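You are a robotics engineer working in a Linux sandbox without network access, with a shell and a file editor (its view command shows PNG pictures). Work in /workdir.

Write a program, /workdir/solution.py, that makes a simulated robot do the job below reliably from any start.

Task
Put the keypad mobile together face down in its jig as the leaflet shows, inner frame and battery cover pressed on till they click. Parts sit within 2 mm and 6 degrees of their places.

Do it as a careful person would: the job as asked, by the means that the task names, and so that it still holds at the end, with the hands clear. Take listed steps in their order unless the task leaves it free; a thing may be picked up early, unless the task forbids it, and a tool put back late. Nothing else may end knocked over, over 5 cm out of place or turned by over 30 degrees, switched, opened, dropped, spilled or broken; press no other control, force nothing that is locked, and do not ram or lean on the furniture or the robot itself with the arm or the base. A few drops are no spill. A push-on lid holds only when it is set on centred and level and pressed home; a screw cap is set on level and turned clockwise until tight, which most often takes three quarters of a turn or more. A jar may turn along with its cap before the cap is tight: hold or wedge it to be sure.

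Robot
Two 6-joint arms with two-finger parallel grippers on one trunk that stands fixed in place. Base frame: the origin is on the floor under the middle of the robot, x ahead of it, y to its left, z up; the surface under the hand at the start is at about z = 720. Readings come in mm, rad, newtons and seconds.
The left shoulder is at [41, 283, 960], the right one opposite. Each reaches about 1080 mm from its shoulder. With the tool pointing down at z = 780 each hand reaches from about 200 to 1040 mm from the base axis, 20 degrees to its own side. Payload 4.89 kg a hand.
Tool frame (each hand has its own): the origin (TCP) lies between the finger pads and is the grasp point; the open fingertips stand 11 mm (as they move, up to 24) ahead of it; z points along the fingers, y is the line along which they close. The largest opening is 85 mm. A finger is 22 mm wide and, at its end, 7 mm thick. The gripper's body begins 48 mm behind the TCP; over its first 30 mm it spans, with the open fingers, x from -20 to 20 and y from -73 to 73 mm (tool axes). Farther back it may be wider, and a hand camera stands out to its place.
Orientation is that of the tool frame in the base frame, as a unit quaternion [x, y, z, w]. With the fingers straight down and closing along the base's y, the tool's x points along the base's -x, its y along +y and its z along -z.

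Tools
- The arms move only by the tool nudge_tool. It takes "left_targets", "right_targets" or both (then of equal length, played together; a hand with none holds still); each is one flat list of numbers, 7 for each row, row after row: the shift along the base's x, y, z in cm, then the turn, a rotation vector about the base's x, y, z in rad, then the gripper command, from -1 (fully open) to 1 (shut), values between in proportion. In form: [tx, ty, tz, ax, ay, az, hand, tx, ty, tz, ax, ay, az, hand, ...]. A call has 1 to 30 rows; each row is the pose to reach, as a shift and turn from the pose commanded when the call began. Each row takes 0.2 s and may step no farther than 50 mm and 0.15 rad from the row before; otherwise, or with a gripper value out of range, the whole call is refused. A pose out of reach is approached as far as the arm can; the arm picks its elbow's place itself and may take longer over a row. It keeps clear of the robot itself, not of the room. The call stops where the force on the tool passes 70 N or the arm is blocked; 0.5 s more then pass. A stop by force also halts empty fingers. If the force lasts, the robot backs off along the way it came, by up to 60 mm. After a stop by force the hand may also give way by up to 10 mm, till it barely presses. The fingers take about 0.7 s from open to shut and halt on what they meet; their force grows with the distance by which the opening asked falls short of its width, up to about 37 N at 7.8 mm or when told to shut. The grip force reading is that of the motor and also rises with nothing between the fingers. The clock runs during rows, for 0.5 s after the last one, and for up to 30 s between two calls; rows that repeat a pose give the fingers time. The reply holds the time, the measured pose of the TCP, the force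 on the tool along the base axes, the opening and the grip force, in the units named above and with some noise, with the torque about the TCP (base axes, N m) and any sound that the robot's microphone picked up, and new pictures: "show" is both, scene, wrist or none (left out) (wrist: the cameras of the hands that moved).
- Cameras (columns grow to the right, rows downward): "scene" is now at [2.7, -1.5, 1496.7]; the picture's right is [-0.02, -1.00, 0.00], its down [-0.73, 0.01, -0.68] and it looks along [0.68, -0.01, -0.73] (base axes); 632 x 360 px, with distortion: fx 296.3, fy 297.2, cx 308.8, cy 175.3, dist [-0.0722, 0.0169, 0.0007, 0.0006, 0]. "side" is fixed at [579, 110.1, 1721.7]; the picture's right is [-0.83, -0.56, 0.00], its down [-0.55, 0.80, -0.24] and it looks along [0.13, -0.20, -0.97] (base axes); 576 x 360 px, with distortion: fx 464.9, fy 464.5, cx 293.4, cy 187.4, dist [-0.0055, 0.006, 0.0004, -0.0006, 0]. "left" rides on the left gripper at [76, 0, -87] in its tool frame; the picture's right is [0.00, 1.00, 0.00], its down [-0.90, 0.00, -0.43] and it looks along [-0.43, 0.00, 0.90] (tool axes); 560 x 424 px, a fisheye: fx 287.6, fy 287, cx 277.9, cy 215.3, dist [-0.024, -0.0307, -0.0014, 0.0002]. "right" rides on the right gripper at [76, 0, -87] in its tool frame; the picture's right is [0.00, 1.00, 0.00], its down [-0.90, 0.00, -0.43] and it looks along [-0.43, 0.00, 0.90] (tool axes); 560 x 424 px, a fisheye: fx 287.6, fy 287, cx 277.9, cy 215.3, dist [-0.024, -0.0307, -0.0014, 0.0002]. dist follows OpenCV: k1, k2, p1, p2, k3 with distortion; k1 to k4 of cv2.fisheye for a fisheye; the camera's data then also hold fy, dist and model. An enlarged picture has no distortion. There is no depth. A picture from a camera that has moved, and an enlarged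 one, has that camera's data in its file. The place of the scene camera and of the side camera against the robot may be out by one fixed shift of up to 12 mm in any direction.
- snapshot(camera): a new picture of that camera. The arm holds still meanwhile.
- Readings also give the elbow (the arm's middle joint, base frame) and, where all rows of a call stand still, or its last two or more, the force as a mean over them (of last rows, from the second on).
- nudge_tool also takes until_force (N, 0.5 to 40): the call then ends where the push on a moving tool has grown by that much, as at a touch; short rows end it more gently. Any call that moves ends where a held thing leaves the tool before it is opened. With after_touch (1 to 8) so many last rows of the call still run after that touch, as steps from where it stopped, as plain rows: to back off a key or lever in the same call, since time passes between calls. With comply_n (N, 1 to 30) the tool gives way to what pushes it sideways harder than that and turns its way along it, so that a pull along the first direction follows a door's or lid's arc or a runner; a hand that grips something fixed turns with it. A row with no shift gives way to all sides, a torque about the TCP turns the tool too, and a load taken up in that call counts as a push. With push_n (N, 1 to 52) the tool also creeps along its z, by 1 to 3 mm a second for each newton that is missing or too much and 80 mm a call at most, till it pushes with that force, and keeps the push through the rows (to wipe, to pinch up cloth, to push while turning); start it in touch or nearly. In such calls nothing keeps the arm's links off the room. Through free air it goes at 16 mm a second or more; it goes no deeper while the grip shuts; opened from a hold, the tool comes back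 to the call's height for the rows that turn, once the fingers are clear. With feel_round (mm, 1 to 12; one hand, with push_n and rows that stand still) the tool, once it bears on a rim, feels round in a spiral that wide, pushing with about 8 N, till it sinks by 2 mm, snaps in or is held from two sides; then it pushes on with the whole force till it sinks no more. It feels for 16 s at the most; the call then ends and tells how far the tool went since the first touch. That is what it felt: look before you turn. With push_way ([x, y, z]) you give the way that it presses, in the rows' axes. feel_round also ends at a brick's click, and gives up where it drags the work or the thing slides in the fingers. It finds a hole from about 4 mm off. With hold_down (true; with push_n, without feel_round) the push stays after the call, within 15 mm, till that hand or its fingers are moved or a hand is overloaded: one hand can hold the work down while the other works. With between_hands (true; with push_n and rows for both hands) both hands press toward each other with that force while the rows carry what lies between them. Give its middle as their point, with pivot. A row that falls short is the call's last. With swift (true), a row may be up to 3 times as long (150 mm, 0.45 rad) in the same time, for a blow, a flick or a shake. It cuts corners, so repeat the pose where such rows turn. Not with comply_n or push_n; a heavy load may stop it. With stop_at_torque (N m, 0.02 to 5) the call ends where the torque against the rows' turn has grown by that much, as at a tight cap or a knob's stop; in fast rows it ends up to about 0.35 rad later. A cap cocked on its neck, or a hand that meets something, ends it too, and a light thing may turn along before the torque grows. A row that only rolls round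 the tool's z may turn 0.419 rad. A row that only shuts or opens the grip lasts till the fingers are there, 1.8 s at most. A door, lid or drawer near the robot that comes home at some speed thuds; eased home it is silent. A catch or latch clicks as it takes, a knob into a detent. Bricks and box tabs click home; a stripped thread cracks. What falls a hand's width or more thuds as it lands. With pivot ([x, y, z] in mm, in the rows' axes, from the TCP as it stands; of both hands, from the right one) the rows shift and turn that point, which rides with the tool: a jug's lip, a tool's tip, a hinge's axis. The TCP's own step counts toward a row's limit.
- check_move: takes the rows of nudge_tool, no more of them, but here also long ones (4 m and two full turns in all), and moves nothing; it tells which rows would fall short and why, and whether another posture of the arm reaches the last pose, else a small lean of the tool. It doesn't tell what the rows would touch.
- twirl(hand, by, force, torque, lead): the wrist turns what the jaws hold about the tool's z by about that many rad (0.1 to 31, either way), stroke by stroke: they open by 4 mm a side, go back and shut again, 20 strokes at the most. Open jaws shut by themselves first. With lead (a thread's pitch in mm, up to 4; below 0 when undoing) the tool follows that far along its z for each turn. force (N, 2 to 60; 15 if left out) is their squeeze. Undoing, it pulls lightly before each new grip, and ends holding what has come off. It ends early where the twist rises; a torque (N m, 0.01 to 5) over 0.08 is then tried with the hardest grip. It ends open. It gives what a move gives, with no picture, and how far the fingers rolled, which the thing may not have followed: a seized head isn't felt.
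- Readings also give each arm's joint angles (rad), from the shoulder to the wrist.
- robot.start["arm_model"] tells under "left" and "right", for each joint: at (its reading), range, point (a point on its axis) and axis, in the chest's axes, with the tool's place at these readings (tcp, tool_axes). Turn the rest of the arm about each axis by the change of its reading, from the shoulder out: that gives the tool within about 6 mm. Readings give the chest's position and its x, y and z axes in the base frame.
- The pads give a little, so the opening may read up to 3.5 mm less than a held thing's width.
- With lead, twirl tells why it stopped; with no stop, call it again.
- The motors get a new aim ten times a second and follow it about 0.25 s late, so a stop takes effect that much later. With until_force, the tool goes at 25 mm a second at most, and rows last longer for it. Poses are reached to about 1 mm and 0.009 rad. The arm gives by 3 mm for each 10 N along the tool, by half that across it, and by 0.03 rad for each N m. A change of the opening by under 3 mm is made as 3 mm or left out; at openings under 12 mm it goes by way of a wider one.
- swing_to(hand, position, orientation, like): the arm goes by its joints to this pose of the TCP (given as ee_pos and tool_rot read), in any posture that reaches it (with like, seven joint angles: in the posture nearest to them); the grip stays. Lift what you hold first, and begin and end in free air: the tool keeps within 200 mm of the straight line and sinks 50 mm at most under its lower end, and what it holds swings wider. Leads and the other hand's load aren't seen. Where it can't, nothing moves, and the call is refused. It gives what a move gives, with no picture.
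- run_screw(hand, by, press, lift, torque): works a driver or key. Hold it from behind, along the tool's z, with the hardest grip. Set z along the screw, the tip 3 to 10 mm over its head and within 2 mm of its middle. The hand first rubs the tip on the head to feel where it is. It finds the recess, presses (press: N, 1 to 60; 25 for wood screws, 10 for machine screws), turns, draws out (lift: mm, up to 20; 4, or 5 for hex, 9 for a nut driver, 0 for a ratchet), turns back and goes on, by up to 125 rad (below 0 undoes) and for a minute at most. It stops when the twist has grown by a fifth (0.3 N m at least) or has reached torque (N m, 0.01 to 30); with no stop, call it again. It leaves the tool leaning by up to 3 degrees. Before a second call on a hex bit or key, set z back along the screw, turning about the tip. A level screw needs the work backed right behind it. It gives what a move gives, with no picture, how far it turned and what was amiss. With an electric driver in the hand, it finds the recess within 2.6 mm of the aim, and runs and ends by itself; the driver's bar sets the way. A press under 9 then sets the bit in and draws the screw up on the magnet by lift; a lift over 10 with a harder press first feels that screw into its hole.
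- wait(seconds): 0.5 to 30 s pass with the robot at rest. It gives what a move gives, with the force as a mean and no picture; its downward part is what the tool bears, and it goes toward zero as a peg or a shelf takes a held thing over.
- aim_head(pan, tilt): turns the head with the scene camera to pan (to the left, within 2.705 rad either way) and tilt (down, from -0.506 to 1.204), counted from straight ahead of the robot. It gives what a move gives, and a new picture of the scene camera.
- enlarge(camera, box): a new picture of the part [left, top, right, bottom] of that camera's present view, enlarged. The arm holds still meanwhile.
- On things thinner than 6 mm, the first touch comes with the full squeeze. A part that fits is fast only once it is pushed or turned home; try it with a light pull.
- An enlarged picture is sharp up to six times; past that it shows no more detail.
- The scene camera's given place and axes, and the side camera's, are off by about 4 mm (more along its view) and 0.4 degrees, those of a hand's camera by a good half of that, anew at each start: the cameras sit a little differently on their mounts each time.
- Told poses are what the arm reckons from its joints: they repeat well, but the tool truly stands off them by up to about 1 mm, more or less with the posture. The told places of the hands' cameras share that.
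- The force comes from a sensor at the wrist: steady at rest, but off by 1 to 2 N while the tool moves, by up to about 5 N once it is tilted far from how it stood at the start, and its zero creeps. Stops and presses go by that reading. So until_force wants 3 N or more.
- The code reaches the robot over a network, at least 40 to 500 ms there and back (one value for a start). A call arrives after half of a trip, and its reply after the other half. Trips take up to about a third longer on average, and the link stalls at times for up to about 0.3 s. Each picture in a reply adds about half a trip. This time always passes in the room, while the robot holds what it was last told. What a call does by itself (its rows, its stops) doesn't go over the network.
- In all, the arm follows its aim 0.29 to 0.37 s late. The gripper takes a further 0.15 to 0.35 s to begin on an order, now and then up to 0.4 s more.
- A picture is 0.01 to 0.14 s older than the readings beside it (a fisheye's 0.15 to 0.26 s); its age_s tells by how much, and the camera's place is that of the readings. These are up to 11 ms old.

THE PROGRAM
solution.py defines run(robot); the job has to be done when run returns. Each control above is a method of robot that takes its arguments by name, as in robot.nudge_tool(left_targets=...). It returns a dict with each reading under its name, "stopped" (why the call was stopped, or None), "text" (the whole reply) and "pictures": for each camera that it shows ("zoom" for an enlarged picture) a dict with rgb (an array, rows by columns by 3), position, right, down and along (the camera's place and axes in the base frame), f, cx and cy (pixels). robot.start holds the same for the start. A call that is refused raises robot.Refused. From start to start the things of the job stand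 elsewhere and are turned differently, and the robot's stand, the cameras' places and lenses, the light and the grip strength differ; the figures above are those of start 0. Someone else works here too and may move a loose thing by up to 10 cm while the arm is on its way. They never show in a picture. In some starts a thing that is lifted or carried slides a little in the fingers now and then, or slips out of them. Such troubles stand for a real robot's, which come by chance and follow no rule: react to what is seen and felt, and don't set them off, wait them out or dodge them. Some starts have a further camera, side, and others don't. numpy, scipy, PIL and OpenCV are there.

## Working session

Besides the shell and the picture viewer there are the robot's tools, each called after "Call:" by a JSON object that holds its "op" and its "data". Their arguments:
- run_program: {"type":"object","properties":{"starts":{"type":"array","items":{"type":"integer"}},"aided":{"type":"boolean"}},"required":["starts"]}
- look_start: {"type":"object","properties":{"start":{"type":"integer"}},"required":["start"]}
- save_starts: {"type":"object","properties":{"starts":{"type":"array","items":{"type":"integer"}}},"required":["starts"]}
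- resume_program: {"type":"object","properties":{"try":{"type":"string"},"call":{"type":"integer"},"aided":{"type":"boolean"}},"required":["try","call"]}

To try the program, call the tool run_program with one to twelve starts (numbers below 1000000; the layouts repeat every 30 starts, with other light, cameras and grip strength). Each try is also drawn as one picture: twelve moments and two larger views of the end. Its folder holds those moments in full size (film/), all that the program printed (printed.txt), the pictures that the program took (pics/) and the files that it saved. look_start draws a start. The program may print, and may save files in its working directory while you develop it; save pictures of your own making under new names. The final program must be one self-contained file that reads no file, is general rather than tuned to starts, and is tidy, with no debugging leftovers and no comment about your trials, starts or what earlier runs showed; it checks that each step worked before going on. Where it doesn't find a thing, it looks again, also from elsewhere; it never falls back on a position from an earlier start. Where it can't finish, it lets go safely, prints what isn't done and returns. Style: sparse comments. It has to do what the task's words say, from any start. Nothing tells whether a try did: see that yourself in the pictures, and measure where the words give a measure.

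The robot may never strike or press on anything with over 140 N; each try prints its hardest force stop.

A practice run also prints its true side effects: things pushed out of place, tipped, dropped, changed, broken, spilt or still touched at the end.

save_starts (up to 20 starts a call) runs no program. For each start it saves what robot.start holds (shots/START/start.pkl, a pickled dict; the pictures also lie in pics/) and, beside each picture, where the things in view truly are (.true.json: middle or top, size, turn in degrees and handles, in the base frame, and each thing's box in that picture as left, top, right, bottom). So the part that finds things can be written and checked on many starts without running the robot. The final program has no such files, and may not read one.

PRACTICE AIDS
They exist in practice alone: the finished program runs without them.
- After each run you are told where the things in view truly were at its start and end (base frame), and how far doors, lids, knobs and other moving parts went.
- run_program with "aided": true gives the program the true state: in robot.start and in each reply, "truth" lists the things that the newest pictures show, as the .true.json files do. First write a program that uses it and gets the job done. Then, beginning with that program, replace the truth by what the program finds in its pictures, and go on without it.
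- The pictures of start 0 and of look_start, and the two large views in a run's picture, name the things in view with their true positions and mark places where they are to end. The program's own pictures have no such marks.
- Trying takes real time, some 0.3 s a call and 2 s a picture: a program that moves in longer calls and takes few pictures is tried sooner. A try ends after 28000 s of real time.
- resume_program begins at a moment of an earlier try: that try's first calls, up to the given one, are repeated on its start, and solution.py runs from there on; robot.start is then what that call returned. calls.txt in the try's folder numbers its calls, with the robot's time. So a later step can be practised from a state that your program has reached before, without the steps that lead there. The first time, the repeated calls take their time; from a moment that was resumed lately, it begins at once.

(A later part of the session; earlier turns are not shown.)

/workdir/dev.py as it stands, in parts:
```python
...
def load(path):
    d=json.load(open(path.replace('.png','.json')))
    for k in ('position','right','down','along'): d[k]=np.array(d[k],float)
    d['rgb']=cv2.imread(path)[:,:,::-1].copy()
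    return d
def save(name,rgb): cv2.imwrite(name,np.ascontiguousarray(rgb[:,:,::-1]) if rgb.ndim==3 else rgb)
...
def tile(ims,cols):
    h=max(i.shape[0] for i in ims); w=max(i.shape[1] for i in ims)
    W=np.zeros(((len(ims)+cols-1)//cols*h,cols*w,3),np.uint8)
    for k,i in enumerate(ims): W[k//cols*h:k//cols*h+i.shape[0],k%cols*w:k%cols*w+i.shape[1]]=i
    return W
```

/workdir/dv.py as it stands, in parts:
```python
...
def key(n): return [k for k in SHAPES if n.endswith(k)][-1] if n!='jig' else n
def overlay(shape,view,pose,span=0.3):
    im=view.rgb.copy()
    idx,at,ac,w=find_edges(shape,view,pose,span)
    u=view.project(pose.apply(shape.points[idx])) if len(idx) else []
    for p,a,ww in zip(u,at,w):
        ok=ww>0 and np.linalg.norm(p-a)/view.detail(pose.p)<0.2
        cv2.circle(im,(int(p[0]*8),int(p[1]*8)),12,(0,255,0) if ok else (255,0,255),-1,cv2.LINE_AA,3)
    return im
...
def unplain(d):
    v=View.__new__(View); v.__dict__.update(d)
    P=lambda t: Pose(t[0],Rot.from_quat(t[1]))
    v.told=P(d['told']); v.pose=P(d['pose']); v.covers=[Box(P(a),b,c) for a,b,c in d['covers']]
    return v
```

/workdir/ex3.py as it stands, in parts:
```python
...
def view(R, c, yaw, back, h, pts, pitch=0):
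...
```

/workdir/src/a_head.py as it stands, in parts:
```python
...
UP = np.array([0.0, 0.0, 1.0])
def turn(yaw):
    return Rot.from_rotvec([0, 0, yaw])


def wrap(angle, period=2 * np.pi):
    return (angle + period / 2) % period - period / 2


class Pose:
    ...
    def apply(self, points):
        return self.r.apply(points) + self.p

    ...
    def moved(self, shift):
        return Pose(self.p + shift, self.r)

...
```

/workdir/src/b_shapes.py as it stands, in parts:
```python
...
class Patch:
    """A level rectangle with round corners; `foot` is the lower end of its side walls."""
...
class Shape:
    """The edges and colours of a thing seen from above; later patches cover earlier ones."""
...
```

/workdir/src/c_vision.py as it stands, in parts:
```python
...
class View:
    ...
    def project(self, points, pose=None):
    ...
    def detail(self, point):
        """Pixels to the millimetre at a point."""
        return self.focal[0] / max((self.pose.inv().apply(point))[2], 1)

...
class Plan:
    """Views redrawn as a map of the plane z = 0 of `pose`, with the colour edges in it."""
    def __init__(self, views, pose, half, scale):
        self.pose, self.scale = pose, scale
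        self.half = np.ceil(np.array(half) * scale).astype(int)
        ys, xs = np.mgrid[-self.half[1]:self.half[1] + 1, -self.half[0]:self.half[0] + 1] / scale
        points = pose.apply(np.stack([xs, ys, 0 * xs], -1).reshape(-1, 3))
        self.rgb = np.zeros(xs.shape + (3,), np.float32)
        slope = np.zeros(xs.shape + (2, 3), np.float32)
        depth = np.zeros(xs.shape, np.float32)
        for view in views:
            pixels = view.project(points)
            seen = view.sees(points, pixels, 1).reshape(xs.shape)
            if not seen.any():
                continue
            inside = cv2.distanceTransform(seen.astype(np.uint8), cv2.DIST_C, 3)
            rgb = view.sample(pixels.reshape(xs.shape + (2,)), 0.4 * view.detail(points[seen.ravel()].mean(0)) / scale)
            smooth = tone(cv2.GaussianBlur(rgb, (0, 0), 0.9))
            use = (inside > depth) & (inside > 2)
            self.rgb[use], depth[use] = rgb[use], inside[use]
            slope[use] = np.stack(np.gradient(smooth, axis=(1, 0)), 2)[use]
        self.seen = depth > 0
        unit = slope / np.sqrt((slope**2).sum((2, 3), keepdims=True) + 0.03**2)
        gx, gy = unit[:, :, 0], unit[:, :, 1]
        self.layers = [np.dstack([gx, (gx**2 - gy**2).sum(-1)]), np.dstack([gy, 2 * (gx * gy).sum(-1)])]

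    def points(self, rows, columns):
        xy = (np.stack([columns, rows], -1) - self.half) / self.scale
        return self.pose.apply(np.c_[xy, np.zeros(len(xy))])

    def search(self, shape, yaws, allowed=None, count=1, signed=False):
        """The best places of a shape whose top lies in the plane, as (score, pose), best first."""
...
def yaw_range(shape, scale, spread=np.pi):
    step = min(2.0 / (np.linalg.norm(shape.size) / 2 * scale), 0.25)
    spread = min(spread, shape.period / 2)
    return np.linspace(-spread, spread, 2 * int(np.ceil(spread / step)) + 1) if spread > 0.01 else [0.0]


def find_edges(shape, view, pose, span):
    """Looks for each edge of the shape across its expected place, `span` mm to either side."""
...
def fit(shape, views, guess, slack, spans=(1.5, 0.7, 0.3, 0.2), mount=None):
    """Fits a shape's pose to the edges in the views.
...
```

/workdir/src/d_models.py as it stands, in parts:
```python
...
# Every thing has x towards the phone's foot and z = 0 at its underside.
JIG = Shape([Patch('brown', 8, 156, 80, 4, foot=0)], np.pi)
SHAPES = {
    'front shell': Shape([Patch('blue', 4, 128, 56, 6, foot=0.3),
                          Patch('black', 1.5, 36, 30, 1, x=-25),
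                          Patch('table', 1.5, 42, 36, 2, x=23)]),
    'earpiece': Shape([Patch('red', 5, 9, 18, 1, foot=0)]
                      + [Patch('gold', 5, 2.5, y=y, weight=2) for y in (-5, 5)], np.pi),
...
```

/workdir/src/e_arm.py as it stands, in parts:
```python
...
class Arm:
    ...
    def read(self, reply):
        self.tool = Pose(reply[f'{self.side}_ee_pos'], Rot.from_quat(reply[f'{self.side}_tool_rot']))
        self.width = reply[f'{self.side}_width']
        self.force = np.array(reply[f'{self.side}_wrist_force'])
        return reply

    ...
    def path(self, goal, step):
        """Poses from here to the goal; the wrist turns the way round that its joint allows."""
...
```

View /workdir/tmp/a.png

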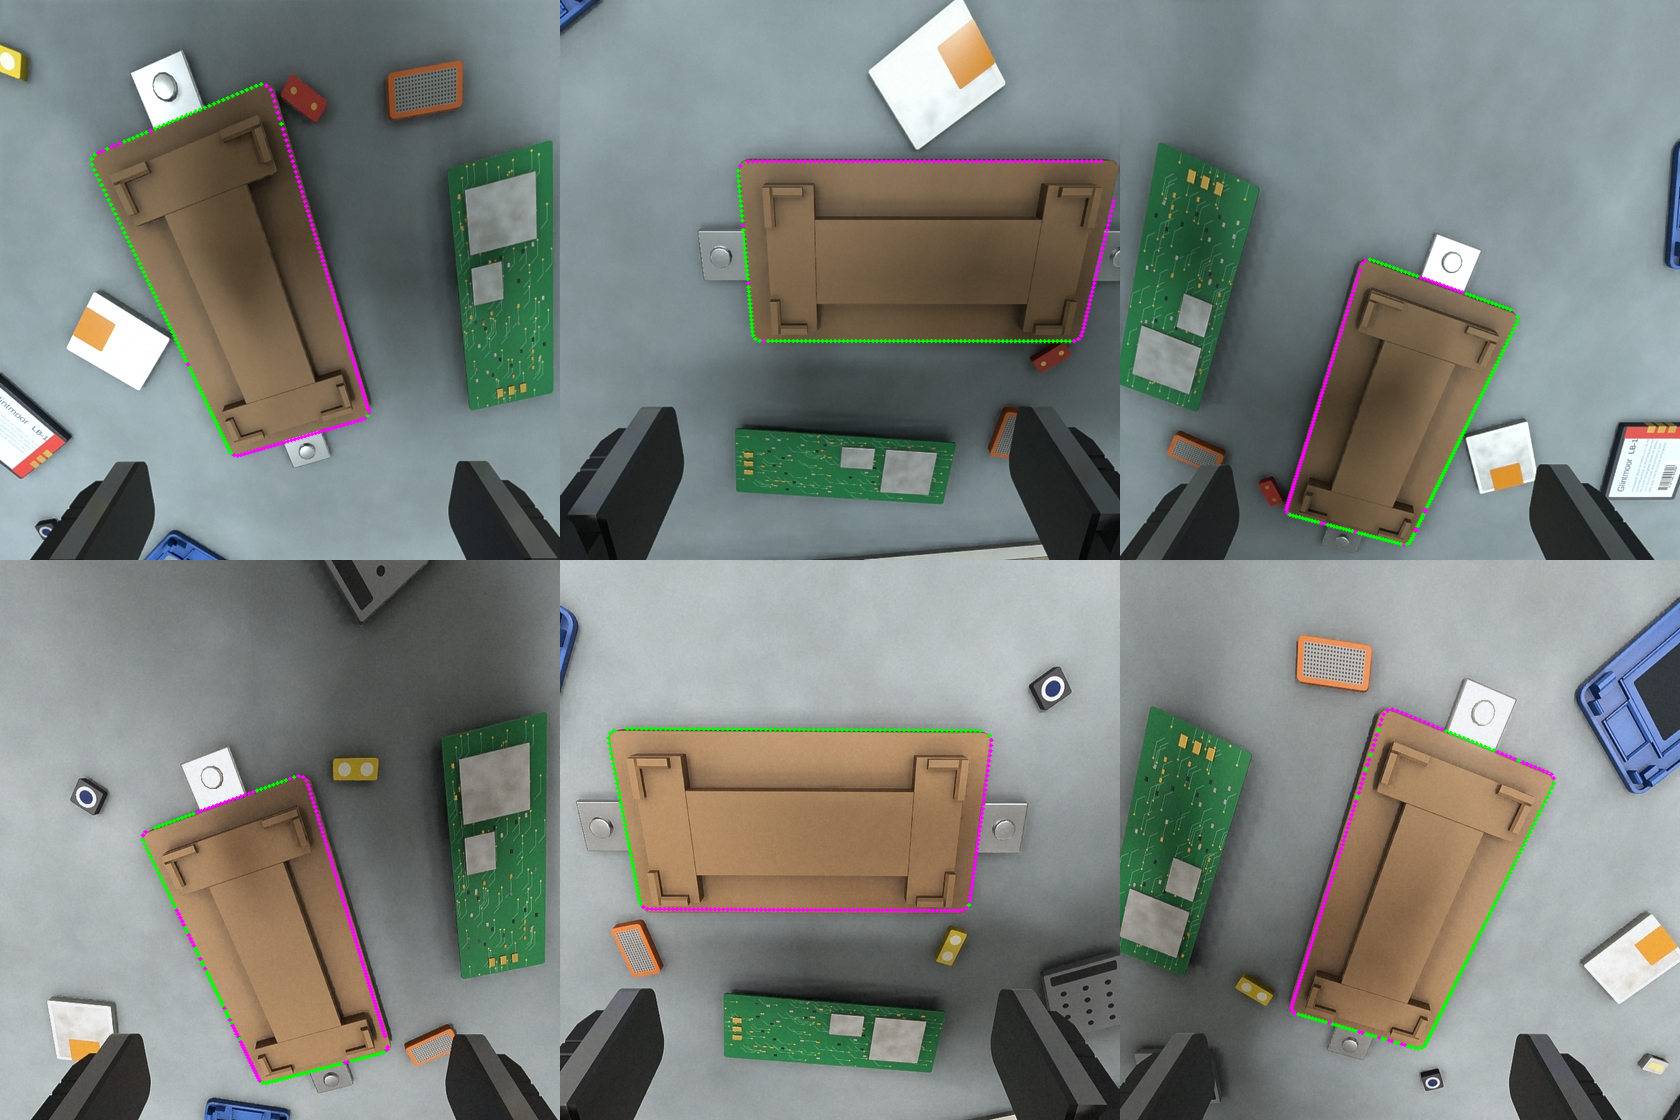

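```bash
cd /workdir; cat > tmp/j2.py <<'E'
import sys; sys.path.insert(0,'/workdir')
from dv import *
np.set_printoptions(precision=2,suppress=True,linewidth=200)
D=[]
for s,p in ((2,(890,120)),(4,(840,70)),(9,(740,-80)),(13,(887,22)),(14,(740,120))):
    d=pickle.load(open(f'runs/009_start{s}/survey.pkl','rb'))
    for side,vs in d['cal'].items(): D.append((Pose([*p,720],turn(np.pi/2)),[unplain(v) for v in vs]))
for L,W,H in [(156,80,8),(156,81,8),(156,82,8),(156,83,8),(156,84,8),(155,83,8),(154,82,8),(156,82,6),(156,82,10)]:
    J=Shape([Patch('brown',H,L,W,4,foot=0)],np.pi); R=[]
    for g,C in D:
        pose,sup,inv,m=fit(J,C,g,[5,5,2,.003,.003,.05,3,3,3,.004,.004,.004],spans=(6,3,1.5,.7,.4),mount=Pose([0,0,0]))
        R.append([sup,pose.p[2]-720-m.r.apply([0,0,0])[2]+m.p@[0,.43,.9]*0, m.p@[0,-.43,.9]])
    R=np.array(R); print(L,W,H,R[:,0],R.mean(0))
E
python tmp/j2.py
```

```text
156 80 8 [0.57 0.76 0.59 0.92 0.68 0.61 0.67 0.69 0.88 0.69] [0.71 1.68 3.63]
156 81 8 [0.86 0.92 0.88 0.93 0.84 0.89 0.83 0.71 0.91 0.87] [0.86 2.03 4.31]
156 82 8 [0.95 0.94 1.   0.9  0.98 0.92 0.93 0.7  0.93 0.88] [0.91 1.46 2.98]
156 83 8 [0.88 0.82 0.88 0.88 0.84 0.84 0.83 0.6  0.85 0.84] [0.83 0.58 1.13]
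156 84 8 [0.84 0.8  0.9  0.9  0.87 0.86 0.85 0.62 0.88 0.86] [ 0.84 -0.19 -0.59]
155 83 8 [0.86 0.78 0.88 0.91 0.84 0.86 0.85 0.85 0.85 0.85] [0.85 0.57 1.13]
154 82 8 [0.85 0.82 0.88 0.87 0.84 0.84 0.84 0.83 0.85 0.84] [0.85 1.36 2.87]
156 82 6 [0.94 0.96 1.   0.95 0.98 0.94 0.97 0.67 0.9  0.9 ] [0.92 1.86 3.91]
156 82 10 [0.95 0.81 1.   0.87 0.96 0.92 0.95 0.63 0.91 0.92] [0.89 0.83 1.56]
```

```bash
cd /workdir; sed -i 's/for L,W,H in .*/for L,W,H in [(160,84,8),(160,84,6),(160,84,7),(160,84,9),(159,83.6,8),(160,84.3,8),(160,83.7,8)]:/' tmp/j2.py; python tmp/j2.py
```

```text
160 84 8 [0.95 0.97 1.   0.93 0.98 0.97 0.98 0.74 0.94 0.9 ] [ 0.93 -0.09 -0.48]
160 84 6 [0.94 0.96 1.   0.96 0.98 0.97 0.98 0.69 0.9  0.92] [0.93 0.53 0.94]
160 84 7 [0.94 0.96 1.   0.96 0.98 0.97 0.99 0.72 0.92 0.9 ] [0.93 0.22 0.26]
160 84 9 [1.   0.85 1.   0.87 0.98 0.97 0.95 0.62 0.96 0.94] [ 0.91 -0.39 -1.2 ]
159 83.6 8 [0.95 0.97 1.   0.92 0.98 0.92 0.93 0.72 0.93 0.88] [0.92 0.26 0.26]
160 84.3 8 [0.86 0.97 1.   0.91 0.84 0.9  0.88 0.69 0.9  0.87] [ 0.88 -0.27 -0.87]
160 83.7 8 [0.96 0.96 1.   0.97 0.99 1.   0.99 0.73 0.99 0.88] [ 0.95  0.01 -0.15]
```

```bash
cd /workdir; cat > tmp/j3.py <<'E'
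import sys; sys.path.insert(0,'/workdir')
from dv import *
np.set_printoptions(precision=2,suppress=True,linewidth=200)
D=[]
for s,p in ((2,(890,120)),(4,(840,70)),(9,(740,-80)),(13,(887,22)),(14,(740,120))):
    d=pickle.load(open(f'runs/009_start{s}/survey.pkl','rb'))
    for side,vs in d['cal'].items(): D.append((s,side,Pose([*p,720],turn(np.pi/2)),[unplain(v) for v in vs]))
J=Shape([Patch('brown',8,160,84,4,foot=0)],np.pi); ims=[]
for s,side,g,C in D:
    pose,sup,inv,m=fit(J,C,g,[5,5,2,.003,.003,.05,3,3,3,.004,.004,.004],spans=(6,3,1.5,.7,.4),mount=Pose([0,0,0]))
    print(s,side,pose.p,'%.2f'%np.degrees(pose.yaw),'%.2f %.2f'%(sup,inv),m.p,m.r.as_rotvec()*1000)
    for v in C:
        idx,at,ac,w=find_edges(J,v,pose,1.5)
        P=pose.apply(J.points[idx]); u=v.project(P); mm=((at-u)*ac).sum(1)/v.detail(pose.p)
        fac=((v.pose.p-P)*pose.r.apply(J.normals[idx])).sum(1)/np.linalg.norm(v.pose.p-P,axis=1)
        row=''
        for n in ((-1,0),(1,0),(0,-1),(0,1)):
            for ft in (False,True):
                q=(J.normals[idx,:2]@n>0.9)&(J.foot[idx]==ft)&(w>0.05)
                if q.sum()>3: row+=' %s%5.2f(%.2f)'%('F' if ft else 'T',np.median(mm[q]),fac[q].mean())
            row+=' |'
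        print('    ',row)
    if (s,side) in ((13,'right'),(14,'right')): ims+=[overlay(J,v,pose) for v in C]
save('tmp/a.png',tile(ims,3))
E
python tmp/j3.py
```

```text
2 left [889.96 120.48 719.26] 90.06 0.95 1.00 [-0.99  1.67 -1.33] [0.91 2.04 1.11]
      T 0.14(-0.47) | T 0.10(-0.20) | T-0.01(-0.02) | T-0.05(-0.35) |
      T 0.17(-0.20) | T 0.00(-0.47) | T-0.07(-0.42) | F-0.00(0.08) |
      F-0.46(0.11) | T 0.65(-0.65) | T-0.04(-0.01) | T-0.00(-0.33) |
2 right [890.16 119.75 719.03] 90.09 0.97 0.99 [-1.29  1.62 -2.05] [-1.68 -4.12 -1.8 ]
      T 0.05(-0.33) | T 0.04(-0.37) | T-0.09(-0.30) | T-0.11(-0.08) |
      T 0.11(-0.02) | T 0.04(-0.54) | T-0.13(-0.61) | T 0.47(0.34) F-0.04(0.33) |
      T 0.12(0.29) F 0.13(0.28) | T 0.22(-0.73) | T-0.07(-0.26) | T-0.01(-0.07) |
4 left [840.5   69.98 719.65] 90.10 1.00 1.00 [ 0.03  1.76 -0.41] [-0.92  3.23  1.59]
      T 0.07(-0.68) | T-0.13(0.18) F 0.05(0.17) | F-0.14(0.02) | T-0.14(-0.34) |
      T 0.13(-0.50) | T 0.10(-0.14) | T 0.07(-0.39) | F 0.04(0.04) |
      T 0.12(-0.26) | T 0.11(-0.43) | F-0.09(0.02) | T-0.07(-0.38) |
4 right [840.14  71.36 719.57] 89.91 0.93 1.00 [ 0.2   0.92 -0.9 ] [-4.58  0.03 -0.11]
      T-0.03(-0.62) | F 0.53(0.04) | T-0.08(-0.18) | T 0.03(-0.18) |
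      | T 0.00(-0.26) | T 0.00(-0.55) | T 0.13(0.26) F-0.08(0.25) |
      T 0.98(-0.12) | T-0.06(-0.54) | T 0.04(-0.19) | T 0.10(-0.19) |
9 left [740.06 -80.45 720.34] 89.73 0.98 1.00 [ 2.32 -0.71  0.19] [1.61 3.36 1.23]
      T 0.03(-0.61) | F 0.26(0.02) | F-0.06(0.01) | T-0.27(-0.36) |
      T 0.13(-0.40) | T 0.03(-0.29) | T-0.06(-0.43) | F-0.02(0.08) |
      T-0.02(-0.10) | T 0.38(-0.55) | T-0.05(-0.01) | T-0.01(-0.35) |
9 right [739.35 -79.21 720.44] 90.01 0.97 1.00 [-0.   -0.07  0.84] [-1.09 -0.95 -0.54]
      T 0.54(-0.61) | F 0.01(0.02) | T 0.01(-0.00) | T 0.06(-0.35) |
      T-0.02(-0.40) | T 0.17(-0.30) | T-0.09(-0.43) | F-0.07(0.07) |
      T 0.31(-0.10) | T-0.03(-0.55) | T-0.05(-0.01) | T-0.09(-0.36) |
13 left [889.03  20.54 720.44] 89.72 0.98 1.00 [-0.26  1.23  1.48] [-1.59  0.69  0.37]
      T 0.09(-0.66) | F 0.12(0.11) | T-0.06(-0.07) | T-0.04(-0.28) |
      T 0.04(-0.46) | T 0.14(-0.21) | T-0.13(-0.47) | F-0.06(0.12) |
      T 0.53(-0.21) | T 0.01(-0.48) | T-0.03(-0.07) | T-0.02(-0.31) |
13 right [888.27  21.97 719.79] 90.04 0.74 1.00 [-0.86 -0.91 -1.21] [-1.14 -2.03 -0.83]
      T 0.32(-0.60) | T 0.16(-0.01) | T 0.01(-0.24) | T-0.01(-0.13) |
      T 0.11(-0.34) | T 0.29(-0.30) | T-0.09(-0.59) | T 0.36(0.32) F-0.04(0.31) |
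      T-0.02(-0.06) | T 0.25(-0.57) | T-0.17(-0.23) | T-0.45(-0.14) |
14 left [739.57 119.82 721.  ] 89.84 0.94 1.00 [-0.92  0.63  2.26] [-1.69  1.6   0.82]
      T 0.03(-0.68) | T 0.15(0.16) F 0.42(0.15) | F-0.06(0.01) | T-0.02(-0.34) |
      T-0.09(-0.49) | T 0.75(-0.18) | T 0.23(-0.41) | F-0.01(0.05) |
      T 0.25(-0.25) | T 0.02(-0.45) | F-0.16(0.02) | T-0.05(-0.39) |
14 right [739.47 118.78 719.57] 90.19 0.90 1.00 [3.61 2.93 0.14] [ 0.42  0.87 -0.22]
      T 0.57(-0.66) | F-0.21(0.13) | F-0.01(0.02) | T-0.04(-0.35) |
      T-0.05(-0.50) | T 0.81(-0.15) | T 0.00(-0.40) | F 0.21(0.05) |
      T 0.01(-0.24) | T 0.16(-0.45) | T 0.01(-0.02) | T-0.09(-0.35) |
```

View /workdir/tmp/a.png

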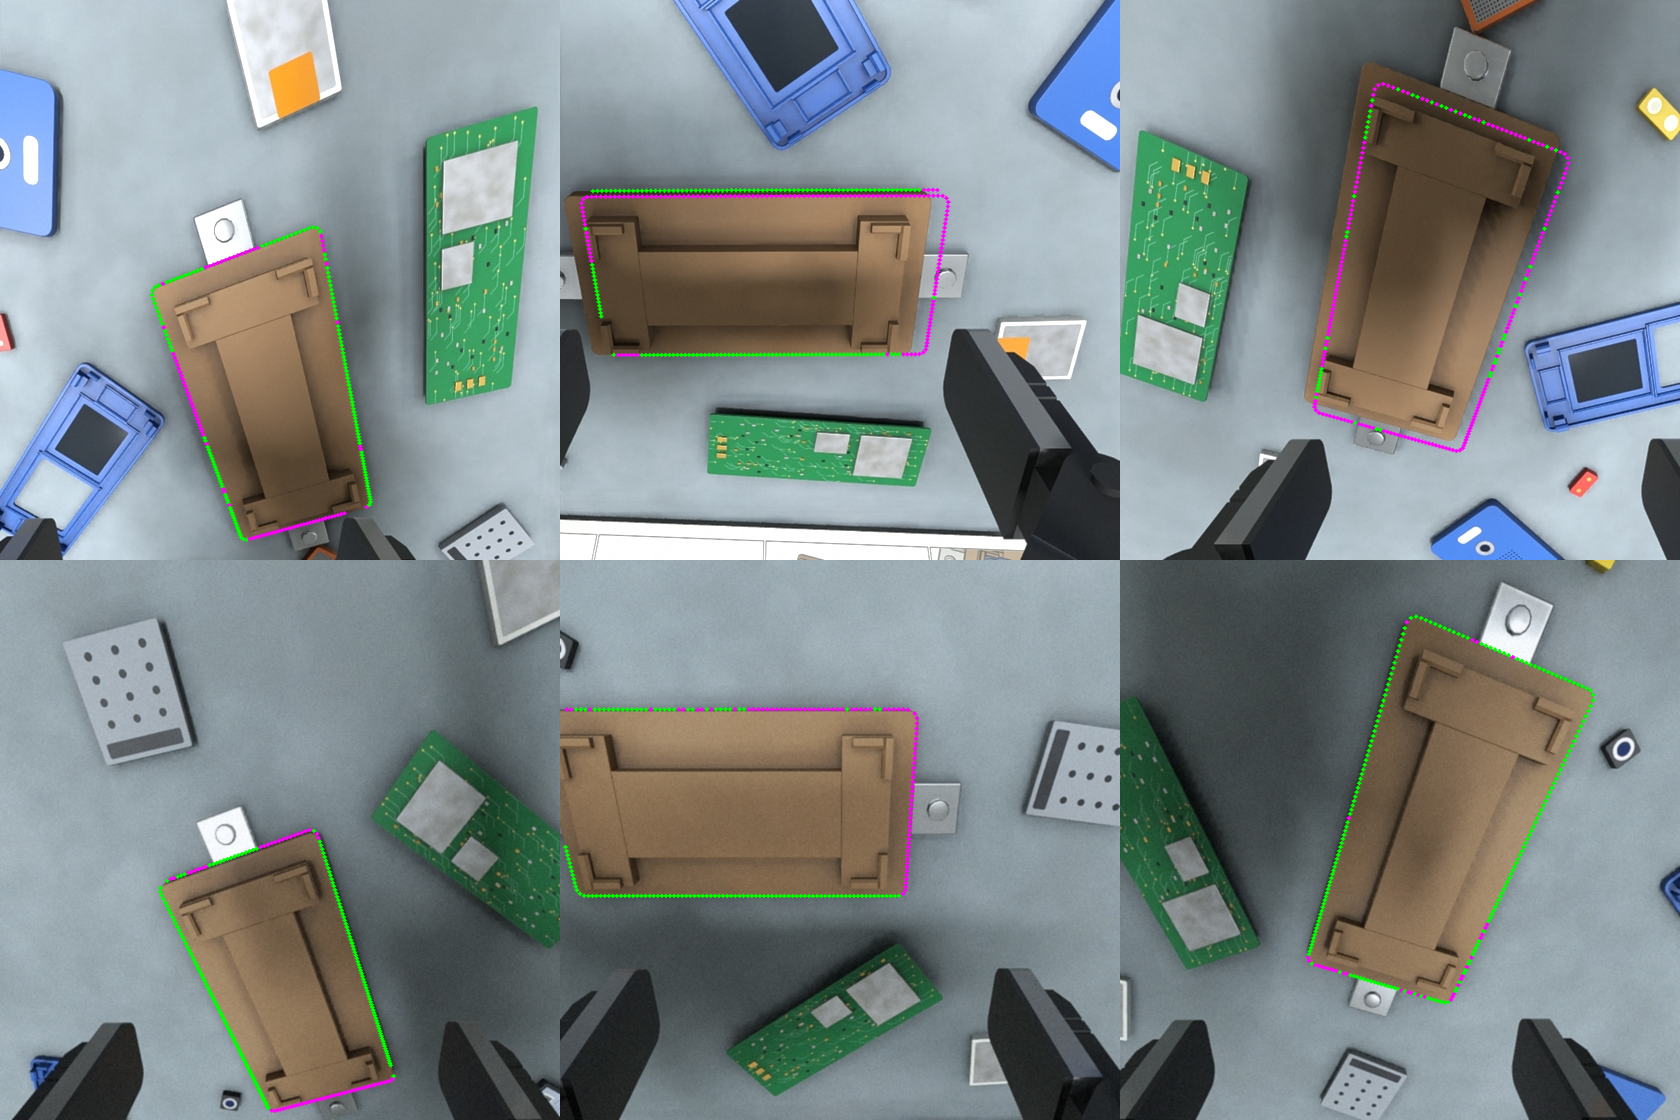

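```bash
cd /workdir; cat > tmp/j3.py <<'E'
import sys; sys.path.insert(0,'/workdir')
from dv import *
np.set_printoptions(precision=2,suppress=True,linewidth=200)
D=[]
for s,p in ((2,(890,120)),(4,(840,70)),(9,(740,-80)),(13,(887,22)),(14,(740,120))):
    d=pickle.load(open(f'runs/009_start{s}/survey.pkl','rb'))
    for side,vs in d['cal'].items(): D.append((s,side,Pose([*p,720],turn(np.pi/2)),[unplain(v) for v in vs]))
J=Shape([Patch('brown',8,160,84,4,foot=0)],np.pi); ims=[]
for s,side,g,C in D:
    for v in C:
        r=Plan([v],g.moved(8*UP),[100,60],1).search(J,[0],signed=True)
        pose,sup,inv,m=fit(J,[v],r[0][1],[3,3,3,.004,.004,.02],spans=(3,1.5,1,.7,.5))
        idx,at,ac,w=find_edges(J,v,pose,1.5)
        P=pose.apply(J.points[idx]); u=v.project(P); mm=((at-u)*ac).sum(1)/v.detail(pose.p)
        fac=((v.pose.p-P)*pose.r.apply(J.normals[idx])).sum(1)/np.linalg.norm(v.pose.p-P,axis=1)
        row=''
        for n in ((-1,0),(1,0),(0,-1),(0,1)):
            for ft in (False,True):
                q=(J.normals[idx,:2]@n>0.9)&(J.foot[idx]==ft)&(w>0.05)
                if q.sum()>3: row+=' %s%5.2f(%.2f)'%('F' if ft else 'T',np.median(mm[q]),fac[q].mean())
            row+=' |'
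        print(s,side[0],pose.p,'%.2f'%np.degrees(pose.yaw),'%.2f'%sup,(pose.r*turn(-pose.yaw)).as_rotvec()[:2]*1000,row)
E
python tmp/j3.py
```

```text
2 l [890.7 121.  717.6] 90.03 1.00 [ 0.83 -0.33]  T 0.04(-0.48) | T 0.03(-0.20) | T-0.03(-0.01) | T-0.04(-0.35) |
2 l [889.2  120.81 717.32] 90.11 1.00 [1.29 1.07]  T 0.02(-0.20) | T 0.04(-0.46) | T-0.05(-0.42) | F-0.02(0.08) |
2 l [889.78 120.06 717.75] 90.07 1.00 [ 4.12 -1.69]  F 0.06(0.11) | T 0.09(-0.65) | T-0.09(-0.01) | T-0.06(-0.33) |
2 r [892.57 119.95 716.64] 90.11 1.00 [ 0.6  -0.37]  T 0.03(-0.33) | T 0.01(-0.37) | T-0.07(-0.30) | T-0.15(-0.08) |
2 r [889.14 122.02 716.87] 90.03 0.95 [3.91 2.67]  T 0.11(-0.01) | T 0.04(-0.54) | T-0.27(-0.60) | T 0.48(0.34) F-0.03(0.32) |
2 r [888.24 117.87 716.32] 90.00 0.92 [-0.33  0.17]  T-0.03(0.29) F-0.01(0.28) | T 0.09(-0.73) | T-0.11(-0.25) | T-0.07(-0.08) |
4 l [840.15  71.64 718.  ] 90.16 1.00 [-1.1  -0.89]  T 0.11(-0.68) | T-0.15(0.17) F 0.05(0.17) | F-0.05(0.02) | T-0.05(-0.34) |
4 l [838.81  69.07 719.08] 90.14 1.00 [0.01 0.09]  T-0.01(-0.51) | T 0.11(-0.14) | T 0.01(-0.40) | F 0.00(0.04) |
4 l [841.81  68.69 718.3 ] 90.07 1.00 [ 2.04 -1.73]  T 0.18(-0.26) | T 0.15(-0.43) | F-0.11(0.02) | T-0.08(-0.38) |
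4 r [840.36  73.2  718.07] 89.98 1.00 [-1.5  -0.08]  T 0.02(-0.62) | F 0.04(0.03) | T-0.02(-0.18) | T-0.02(-0.18) |
4 r [838.92  71.31 717.41] 89.92 1.00 [-0.67  0.47]  | T-0.01(-0.26) | T-0.00(-0.55) | T 0.15(0.26) F-0.02(0.25) |
4 r [840.78  69.46 718.56] 89.91 0.95 [-0.47 -0.25]  T 0.07(-0.13) | T-0.00(-0.54) | T 0.01(-0.19) | T 0.00(-0.19) |
9 l [736.79 -80.93 720.41] 89.78 0.85 [-0.6   0.05]  T 0.03(-0.61) | F 1.08(0.03) | F-0.02(0.01) | T-0.02(-0.36) |
9 l [740.93 -83.68 721.16] 89.76 1.00 [-1.66  0.72]  T 0.03(-0.41) | T 0.03(-0.28) | T-0.10(-0.43) | F-0.01(0.08) |
9 l [742.73 -78.48 721.  ] 89.66 1.00 [ 3.24 -2.19]  T 0.15(-0.10) | T 0.13(-0.55) | T-0.07(-0.01) | T-0.06(-0.35) |
9 r [739.81 -78.87 721.56] 90.10 1.00 [-2.59 -1.21]  T 0.08(-0.61) | F 0.19(0.01) | T-0.03(-0.00) | T-0.04(-0.35) |
9 r [738.85 -78.86 721.23] 89.92 1.00 [0.83 1.68]  T 0.04(-0.40) | T 0.04(-0.30) | T-0.11(-0.43) | F-0.03(0.07) |
9 r [739.32 -79.88 721.15] 90.00 0.95 [-0.46 -0.74]  T 0.35(-0.10) | T 0.03(-0.55) | T-0.05(-0.00) | T-0.04(-0.36) |
13 l [889.79  22.57 721.06] 89.76 0.96 [-1.47 -0.52]  T 0.09(-0.66) | F 0.03(0.11) | T-0.03(-0.07) | T-0.04(-0.28) |
13 l [886.95  20.68 721.22] 89.72 1.00 [-2.51  2.6 ]  T 0.05(-0.46) | T 0.09(-0.21) | T-0.17(-0.47) | F-0.03(0.13) |
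13 l [889.65  18.22 721.32] 89.69 1.00 [ 0.77 -0.82]  T 0.09(-0.22) | T 0.07(-0.48) | T-0.05(-0.06) | T-0.04(-0.31) |
13 r [889.15  20.47 719.48] 90.06 0.98 [-2.32  0.56]  T 0.07(-0.60) | T 0.04(-0.01) | T-0.08(-0.24) | T-0.10(-0.13) |
13 r [889.32  15.91 719.08] 90.07 1.00 [-1.01  5.3 ]  T 0.07(-0.36) | T 0.06(-0.28) | T-0.08(-0.59) | T 0.37(0.32) F-0.05(0.31) |
13 r [892.83  17.08 719.41] 90.04 0.95 [ 1.03 -0.01]  T 0.08(-0.09) | T 0.02(-0.56) | T-0.00(-0.26) | T-0.08(-0.11) |
14 l [740.69 121.76 722.6 ] 89.89 0.98 [-1.67 -0.71]  T 0.08(-0.67) | T-0.30(0.15) F 0.05(0.15) | F-0.05(0.01) | T-0.04(-0.34) |
14 l [737.62 120.89 723.55] 89.83 1.00 [-1.25  0.43]  T 0.04(-0.49) | T 0.04(-0.18) | T-0.05(-0.41) | F-0.00(0.05) |
14 l [739.61 117.7  722.43] 89.74 1.00 [ 1.15 -1.54]  T 0.20(-0.25) | T 0.12(-0.45) | F-0.08(0.02) | T-0.06(-0.38) |
14 r [736.76 122.26 718.85] 90.16 1.00 [-2.77 -1.08]  T 0.11(-0.66) | F 0.06(0.13) | F-0.08(0.02) | T-0.07(-0.35) |
14 r [736.61 115.58 719.15] 90.15 1.00 [-0.76  0.42]  T 0.11(-0.49) | T 0.02(-0.16) | T-0.04(-0.40) | F-0.01(0.05) |
14 r [743.94 117.66 718.53] 90.13 1.00 [ 0.27 -1.69]  T 0.07(-0.24) | T 0.08(-0.45) | T-0.06(-0.01) | T-0.04(-0.35) |
```

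```bash
cd /workdir; python - <<'E'
s=open('src/d_models.py').read()
s=s.replace("JIG = Shape([Patch('brown', 8, 156, 80, 4, foot=0)], np.pi)","JIG = Shape([Patch('brown', 7.5, 160.2, 83.9, 4, foot=0)], np.pi)")
open('src/d_models.py','w').write(s)
s=open('src/c_vision.py').read()
s=s.replace('''        unit = slope / np.sqrt((slope**2).sum((2, 3), keepdims=True) + 0.03**2)
''','''        self.contrast = np.sqrt((slope**2).sum((2, 3)))
        unit = slope / np.hypot(self.contrast, 0.03)[:, :, None, None]
''')
s=s.rstrip('\n')+'''


def spot(shape, view, near, radius, spread=np.pi, rise=0.3):
    """Finds a level shape around a pose in one view; returns its pose and how well it matches."""
    scale = min(3.0, 110 / shape.size.max(), 150 / radius)
    plan = Plan([view], near.moved(shape.top * UP), [radius + np.linalg.norm(shape.size) / 2] * 2, scale)
    allowed = cv2.circle(np.zeros(plan.seen.shape, np.uint8), tuple(map(int, plan.half)), int(radius * scale) + 1, 1, -1)
    found = plan.search(shape, yaw_range(shape, scale, spread), allowed > 0)
    if not found:
        return near, 0.0
    spans = [s for s in (4, 2.5) if s * scale < 3] + [1.5, 0.7, 0.4, 0.3]
    pose, support, in_view, _ = fit(shape, [view], found[0][1], [3, 3, rise, 0.003, 0.003, 0.1], spans)
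    return pose, support * min(1, in_view / 0.6)


def calibrate(views, jig):
    """How a camera sits on its hand, from views of the jig with the wrist turned."""
    poses, matches = zip(*[spot(JIG, view, jig, 20, 0.1, 3.0) for view in views])
    rows = np.vstack([np.c_[np.eye(3), -view.told.r.as_matrix()] for view in views] + [np.c_[np.zeros((3, 3)), np.eye(3) / 20]])
    x = np.linalg.lstsq(rows, np.concatenate([pose.p for pose in poses] + [np.zeros(3)]), rcond=None)[0]
    jig, support, _, mount = fit(JIG, views, Pose(x[:3], poses[np.argmax(matches)].r),
                                 [3, 3, 3, 0.002, 0.002, 0.02, 2, 2, 2, 0.003, 0.003, 0.003],
                                 (2.5, 1.5, 1, 0.7, 0.5), Pose(x[3:]))
    return jig, mount, support
'''
open('src/c_vision.py','w').write(s)
E
cat > tmp/s1.py <<'E'
import sys; sys.path.insert(0,'/workdir')
from dv import *
np.set_printoptions(precision=2,suppress=True,linewidth=200)
ims=[]; out={}
for s in (2,4,9,13,14):
    d=pickle.load(open(f'runs/009_start{s}/survey.pkl','rb'))
    V=[unplain(v) for v in d['survey']]
    jig=Plan(V,Pose([770,0,728]),[330,450],0.4).search(JIG,np.pi/2+yaw_range(JIG,0.4,0.1),signed=True)[0][1]
    for k,(side,vs) in enumerate(d['cal'].items()):
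        C=[unplain(v) for v in vs]
        J,m,sup=calibrate(C,jig)
        print(s,side,J.p,'%.2f %.2f'%(np.degrees(J.yaw),sup),m.p,m.r.as_rotvec()*1000)
        m=Pose(m.p+C[0].told.r.inv().apply([0,0,720-J.p[2]]),m.r)
        for v in V[2*k:2*k+2]: v.pose=v.told@m
    T={key(t['name']):t for t in d['truth'] if 'size' in t and 'label' not in t['name']}
    plans={}
    for n,sh in SHAPES.items():
        t0=time.time()
        sc=1.0 if sh.size.max()<35 else 0.6 if sh.size.max()<60 else 0.4
        z=729.6 if 'board' in n else 725
        if (sc,z) not in plans: plans[sc,z]=Plan(V,Pose([745,0,z]),[330,450],sc)
        r=plans[sc,z].search(sh,yaw_range(sh,sc),count=4,signed=True)
        c=np.array(T[n]['centre'])
        print('   %-16s'%n,' '.join('%.2f%s'%(a,'*' if np.linalg.norm((b.p-c)[:2])<5 else ' ') for a,b in r),(r[0][1].p-c)[:2],'%.0f'%np.degrees(wrap(r[0][1].yaw-np.radians(T[n]['yaw']),sh.period)),'%.1fs'%(time.time()-t0))
    out[s]=[dict(rgb=p.rgb,contrast=p.contrast,seen=p.seen,k=k) for k,p in plans.items()],J.p
pickle.dump(out,open('tmp/plans.pkl','wb'))
E
python tmp/s1.py
```

```text
2 left [889.95 120.38 717.81] 90.05 0.92 [-0.99  0.99  0.49] [1.47 1.99 1.08]
2 right [890.09 119.77 716.93] 90.06 0.97 [-1.63  0.97  0.37] [-0.02 -2.91 -1.54]
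   front shell      0.82* 0.57  0.43  0.38  [ 0.5 -1. ] 2 2.3s
   earpiece         0.81* 0.52  0.49  0.45  [1. 1.] -4 2.4s
   charging socket  0.88* 0.47  0.45  0.45  [0. 1.] 4 1.6s
   display          0.38* 0.34  0.33  0.31  [0.33 2.33] 1 2.9s
   keypad           0.77* 0.45  0.37  0.34  [0.33 1.  ] 2 3.1s
   main board       0.86* 0.39  0.36  0.36  [-2.5  1. ] -2 2.1s
   inner frame      0.65* 0.64  0.52  0.48  [1.5 1.5] -2 2.2s
   camera           0.54* 0.39  0.34  0.33  [0. 0.] -5 1.0s
   vibration motor  0.70* 0.49  0.49  0.48  [0. 1.] -0 0.1s
   torch lamp       0.80* 0.43  0.43  0.36* [1. 0.] -2 2.1s
   ringer           0.80* 0.32  0.31  0.26  [1. 1.] -3 4.6s
   battery          0.59* 0.42  0.40  0.35  [-1.33  2.33] 0 3.4s
   battery cover    0.88* 0.64  0.42  0.40  [-1.   0.5] -1 2.1s
4 left [840.49  69.97 718.97] 90.10 1.00 [0.39 1.43 0.64] [-0.3   1.79  0.98]
4 right [840.08  71.1  719.11] 89.91 0.97 [0.16 0.98 0.47] [-2.61  0.13 -0.03]
   front shell      0.91* 0.58  0.45  0.40  [-1.   1.5] -1 2.2s
   earpiece         0.67* 0.50  0.50  0.44  [1. 2.] 5 2.3s
   charging socket  0.86* 0.46  0.45  0.45  [0. 1.] 3 1.6s
   display          0.45* 0.36  0.33  0.30  [2.67 2.  ] 3 2.9s
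   keypad           0.74* 0.45  0.38  0.32  [2.   0.33] 0 2.9s
   main board       0.89* 0.40  0.38  0.38  [0.5 1. ] 1 2.1s
   inner frame      0.64  0.64* 0.49  0.47  [  3. 191.] 146 2.2s
   camera           0.68* 0.41  0.40  0.38  [0. 0.] -2 1.0s
   vibration motor  0.79* 0.47  0.45  0.45  [1. 2.] -0 0.1s
   torch lamp       0.76* 0.51  0.40  0.40  [0. 1.] 3 2.0s
   ringer           0.74* 0.28  0.26  0.26  [0. 2.] 2 4.5s
   battery          0.62* 0.44  0.42  0.38  [ 1.33 -0.33] 2 3.3s
   battery cover    0.86* 0.70  0.43  0.41  [-1.  1.] -3 2.2s
9 left [740.05 -80.51 721.19] 89.71 0.98 [ 2.87 -0.62 -0.18] [1.05 0.99 0.54]
9 right [739.35 -79.22 721.51] 90.00 0.99 [0.01 0.48 0.35] [ 0.15 -1.13 -0.63]
   front shell      0.95* 0.54  0.49  0.40  [0.  1.5] 0 2.4s
   earpiece         0.83* 0.55  0.53  0.45  [ 0. -1.] 5 2.3s
   charging socket  0.83* 0.49  0.47  0.45  [-1.  1.] 1 1.6s
   display          0.40* 0.32  0.31  0.30  [ 0.   -1.33] 2 2.9s
   keypad           0.78* 0.46  0.38  0.34  [-0.67 -1.  ] -1 3.2s
   main board       0.88* 0.38  0.38  0.38  [-2.  -0.5] -2 2.2s
   inner frame      0.60  0.54* 0.52  0.42  [366. -72.] -11 2.3s
   camera           0.70* 0.46  0.45  0.37  [ 0. -2.] -3 1.0s
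   vibration motor  0.67* 0.52  0.50  0.50  [-1.  0.] 0 0.1s
   torch lamp       0.67* 0.38  0.35  0.34  [-1.  0.] -2 2.1s
   ringer           0.81* 0.35  0.32  0.31  [-1.  0.] 1 4.7s
   battery          0.64* 0.49  0.42  0.36  [-4.   -0.33] 2 3.4s
   battery cover    0.88* 0.70  0.41  0.38  [ 1.  -1.5] -1 2.3s
13 left [889.02  20.52 721.61] 89.74 0.98 [-0.    1.6   0.98] [-1.48 -0.42 -0.24]
13 right [890.59  17.87 719.69] 90.01 0.95 [1.55 1.04 0.52] [-1.14  1.68  0.88]
   front shell      0.85* 0.51  0.39  0.37  [-3. -1.] 3 2.3s
   earpiece         0.72* 0.51  0.51  0.45  [-2.  1.] 3 2.6s
   charging socket  0.82* 0.43  0.42  0.41  [ 0. -2.] 3 1.9s
   display          0.50* 0.46  0.35  0.35  [-3.   -0.67] 2 3.1s
   keypad           0.74* 0.44  0.39  0.36  [ 1.67 -1.33] -2 3.1s
   main board       0.85* 0.39  0.38  0.37  [-2.  1.] -2 2.1s
   inner frame      0.69* 0.61  0.49  0.44  [-1.  -1.5] -1 2.3s
   camera           0.67* 0.43  0.41  0.40  [-1. -1.] -3 1.0s
   vibration motor  0.61  0.56* 0.47  0.46  [-203.  436.] -0 0.1s
   torch lamp       0.74* 0.52  0.38  0.37  [ 0. -2.] -0 2.2s
   ringer           0.79* 0.32  0.32  0.32  [ 1. -2.] 3 4.9s
   battery          0.64* 0.41  0.40  0.38  [-0.33 -2.67] 3 3.8s
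   battery cover    0.83* 0.62  0.44  0.42  [-2. -1.] 1 2.3s
14 left [739.58 120.04 723.71] 89.83 1.00 [-0.99  1.7   0.51] [-1.15  1.77  0.89]
14 right [739.45 119.28 719.2 ] 90.15 0.88 [3.35 2.47 1.32] [-0.36  1.85  0.95]
   front shell      0.92* 0.52  0.44  0.42  [-0.5 -0.5] -2 2.3s
   earpiece         0.67* 0.54  0.52  0.50  [ 0. -1.] 0 2.4s
   charging socket  0.72* 0.47  0.46  0.46  [0. 0.] -5 1.6s
   display          0.55* 0.39  0.38  0.36  [0.67 2.33] -1 2.9s
   keypad           0.69* 0.46  0.37  0.36  [ 0.   -0.33] -2 3.0s
   main board       0.89* 0.39  0.38  0.36  [-1.  -0.5] 0 2.0s
   inner frame      0.62  0.61* 0.50  0.43  [216.  276.5] -55 2.2s
   camera           0.60* 0.41  0.41  0.40  [ 0. -1.] -3 1.0s
   vibration motor  0.66* 0.49  0.47  0.45  [ 0. -1.] -0 0.1s
   torch lamp       0.69* 0.51  0.40  0.37  [-2.  0.] 4 2.0s
   ringer           0.77* 0.39  0.30  0.29  [0. 0.] -1 4.6s
   battery          0.62* 0.40  0.36  0.34  [ 0.67 -1.  ] -2 3.4s
   battery cover    0.86* 0.68  0.42  0.39  [ 2.5 -1. ] 2 2.2s
```

```bash
cd /workdir; cat > tmp/s2.py <<'E'
import sys; sys.path.insert(0,'/workdir')
from dv import *
D=pickle.load(open('tmp/plans.pkl','rb')); ims=[]
disc=lambda r: cv2.getStructuringElement(cv2.MORPH_ELLIPSE,(2*r+1,2*r+1))
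for s,(P,J) in D.items():
    p=[q for q in P if q['k']==(0.6,725)][0]
    c=p['contrast']; print(np.percentile(c[p['seen']],[25,50,75,90]))
    busy=(c>0.03)|~p['seen']
    calm=cv2.erode((~busy).astype(np.uint8),disc(3))
    n,lab,st,_=cv2.connectedComponentsWithStats(calm,connectivity=4)
    big=st[:,4]>0.36*150*150; big[0]=False
    bare=cv2.dilate(big[lab].astype(np.uint8),disc(4))
    bulky=cv2.morphologyEx(1-bare,cv2.MORPH_OPEN,disc(28))
    im=p['rgb'].astype(np.uint8).copy(); im[bare==0,0]=255; im[bulky>0,2]=255; im[busy]//=3
    ims.append(np.rot90(im)[:,::-1])
save('tmp/a.png',tile(ims,3))
E
python tmp/s2.py
```

```text
[0.00391126 0.00667874 0.01480204 0.05765589]
[0.00394173 0.00653816 0.01299178 0.05425183]
[0.00448955 0.00745021 0.02010159 0.08605893]
[0.00410704 0.00723283 0.01665673 0.06706628]
[0.0046156  0.00744301 0.01597611 0.07211084]
```

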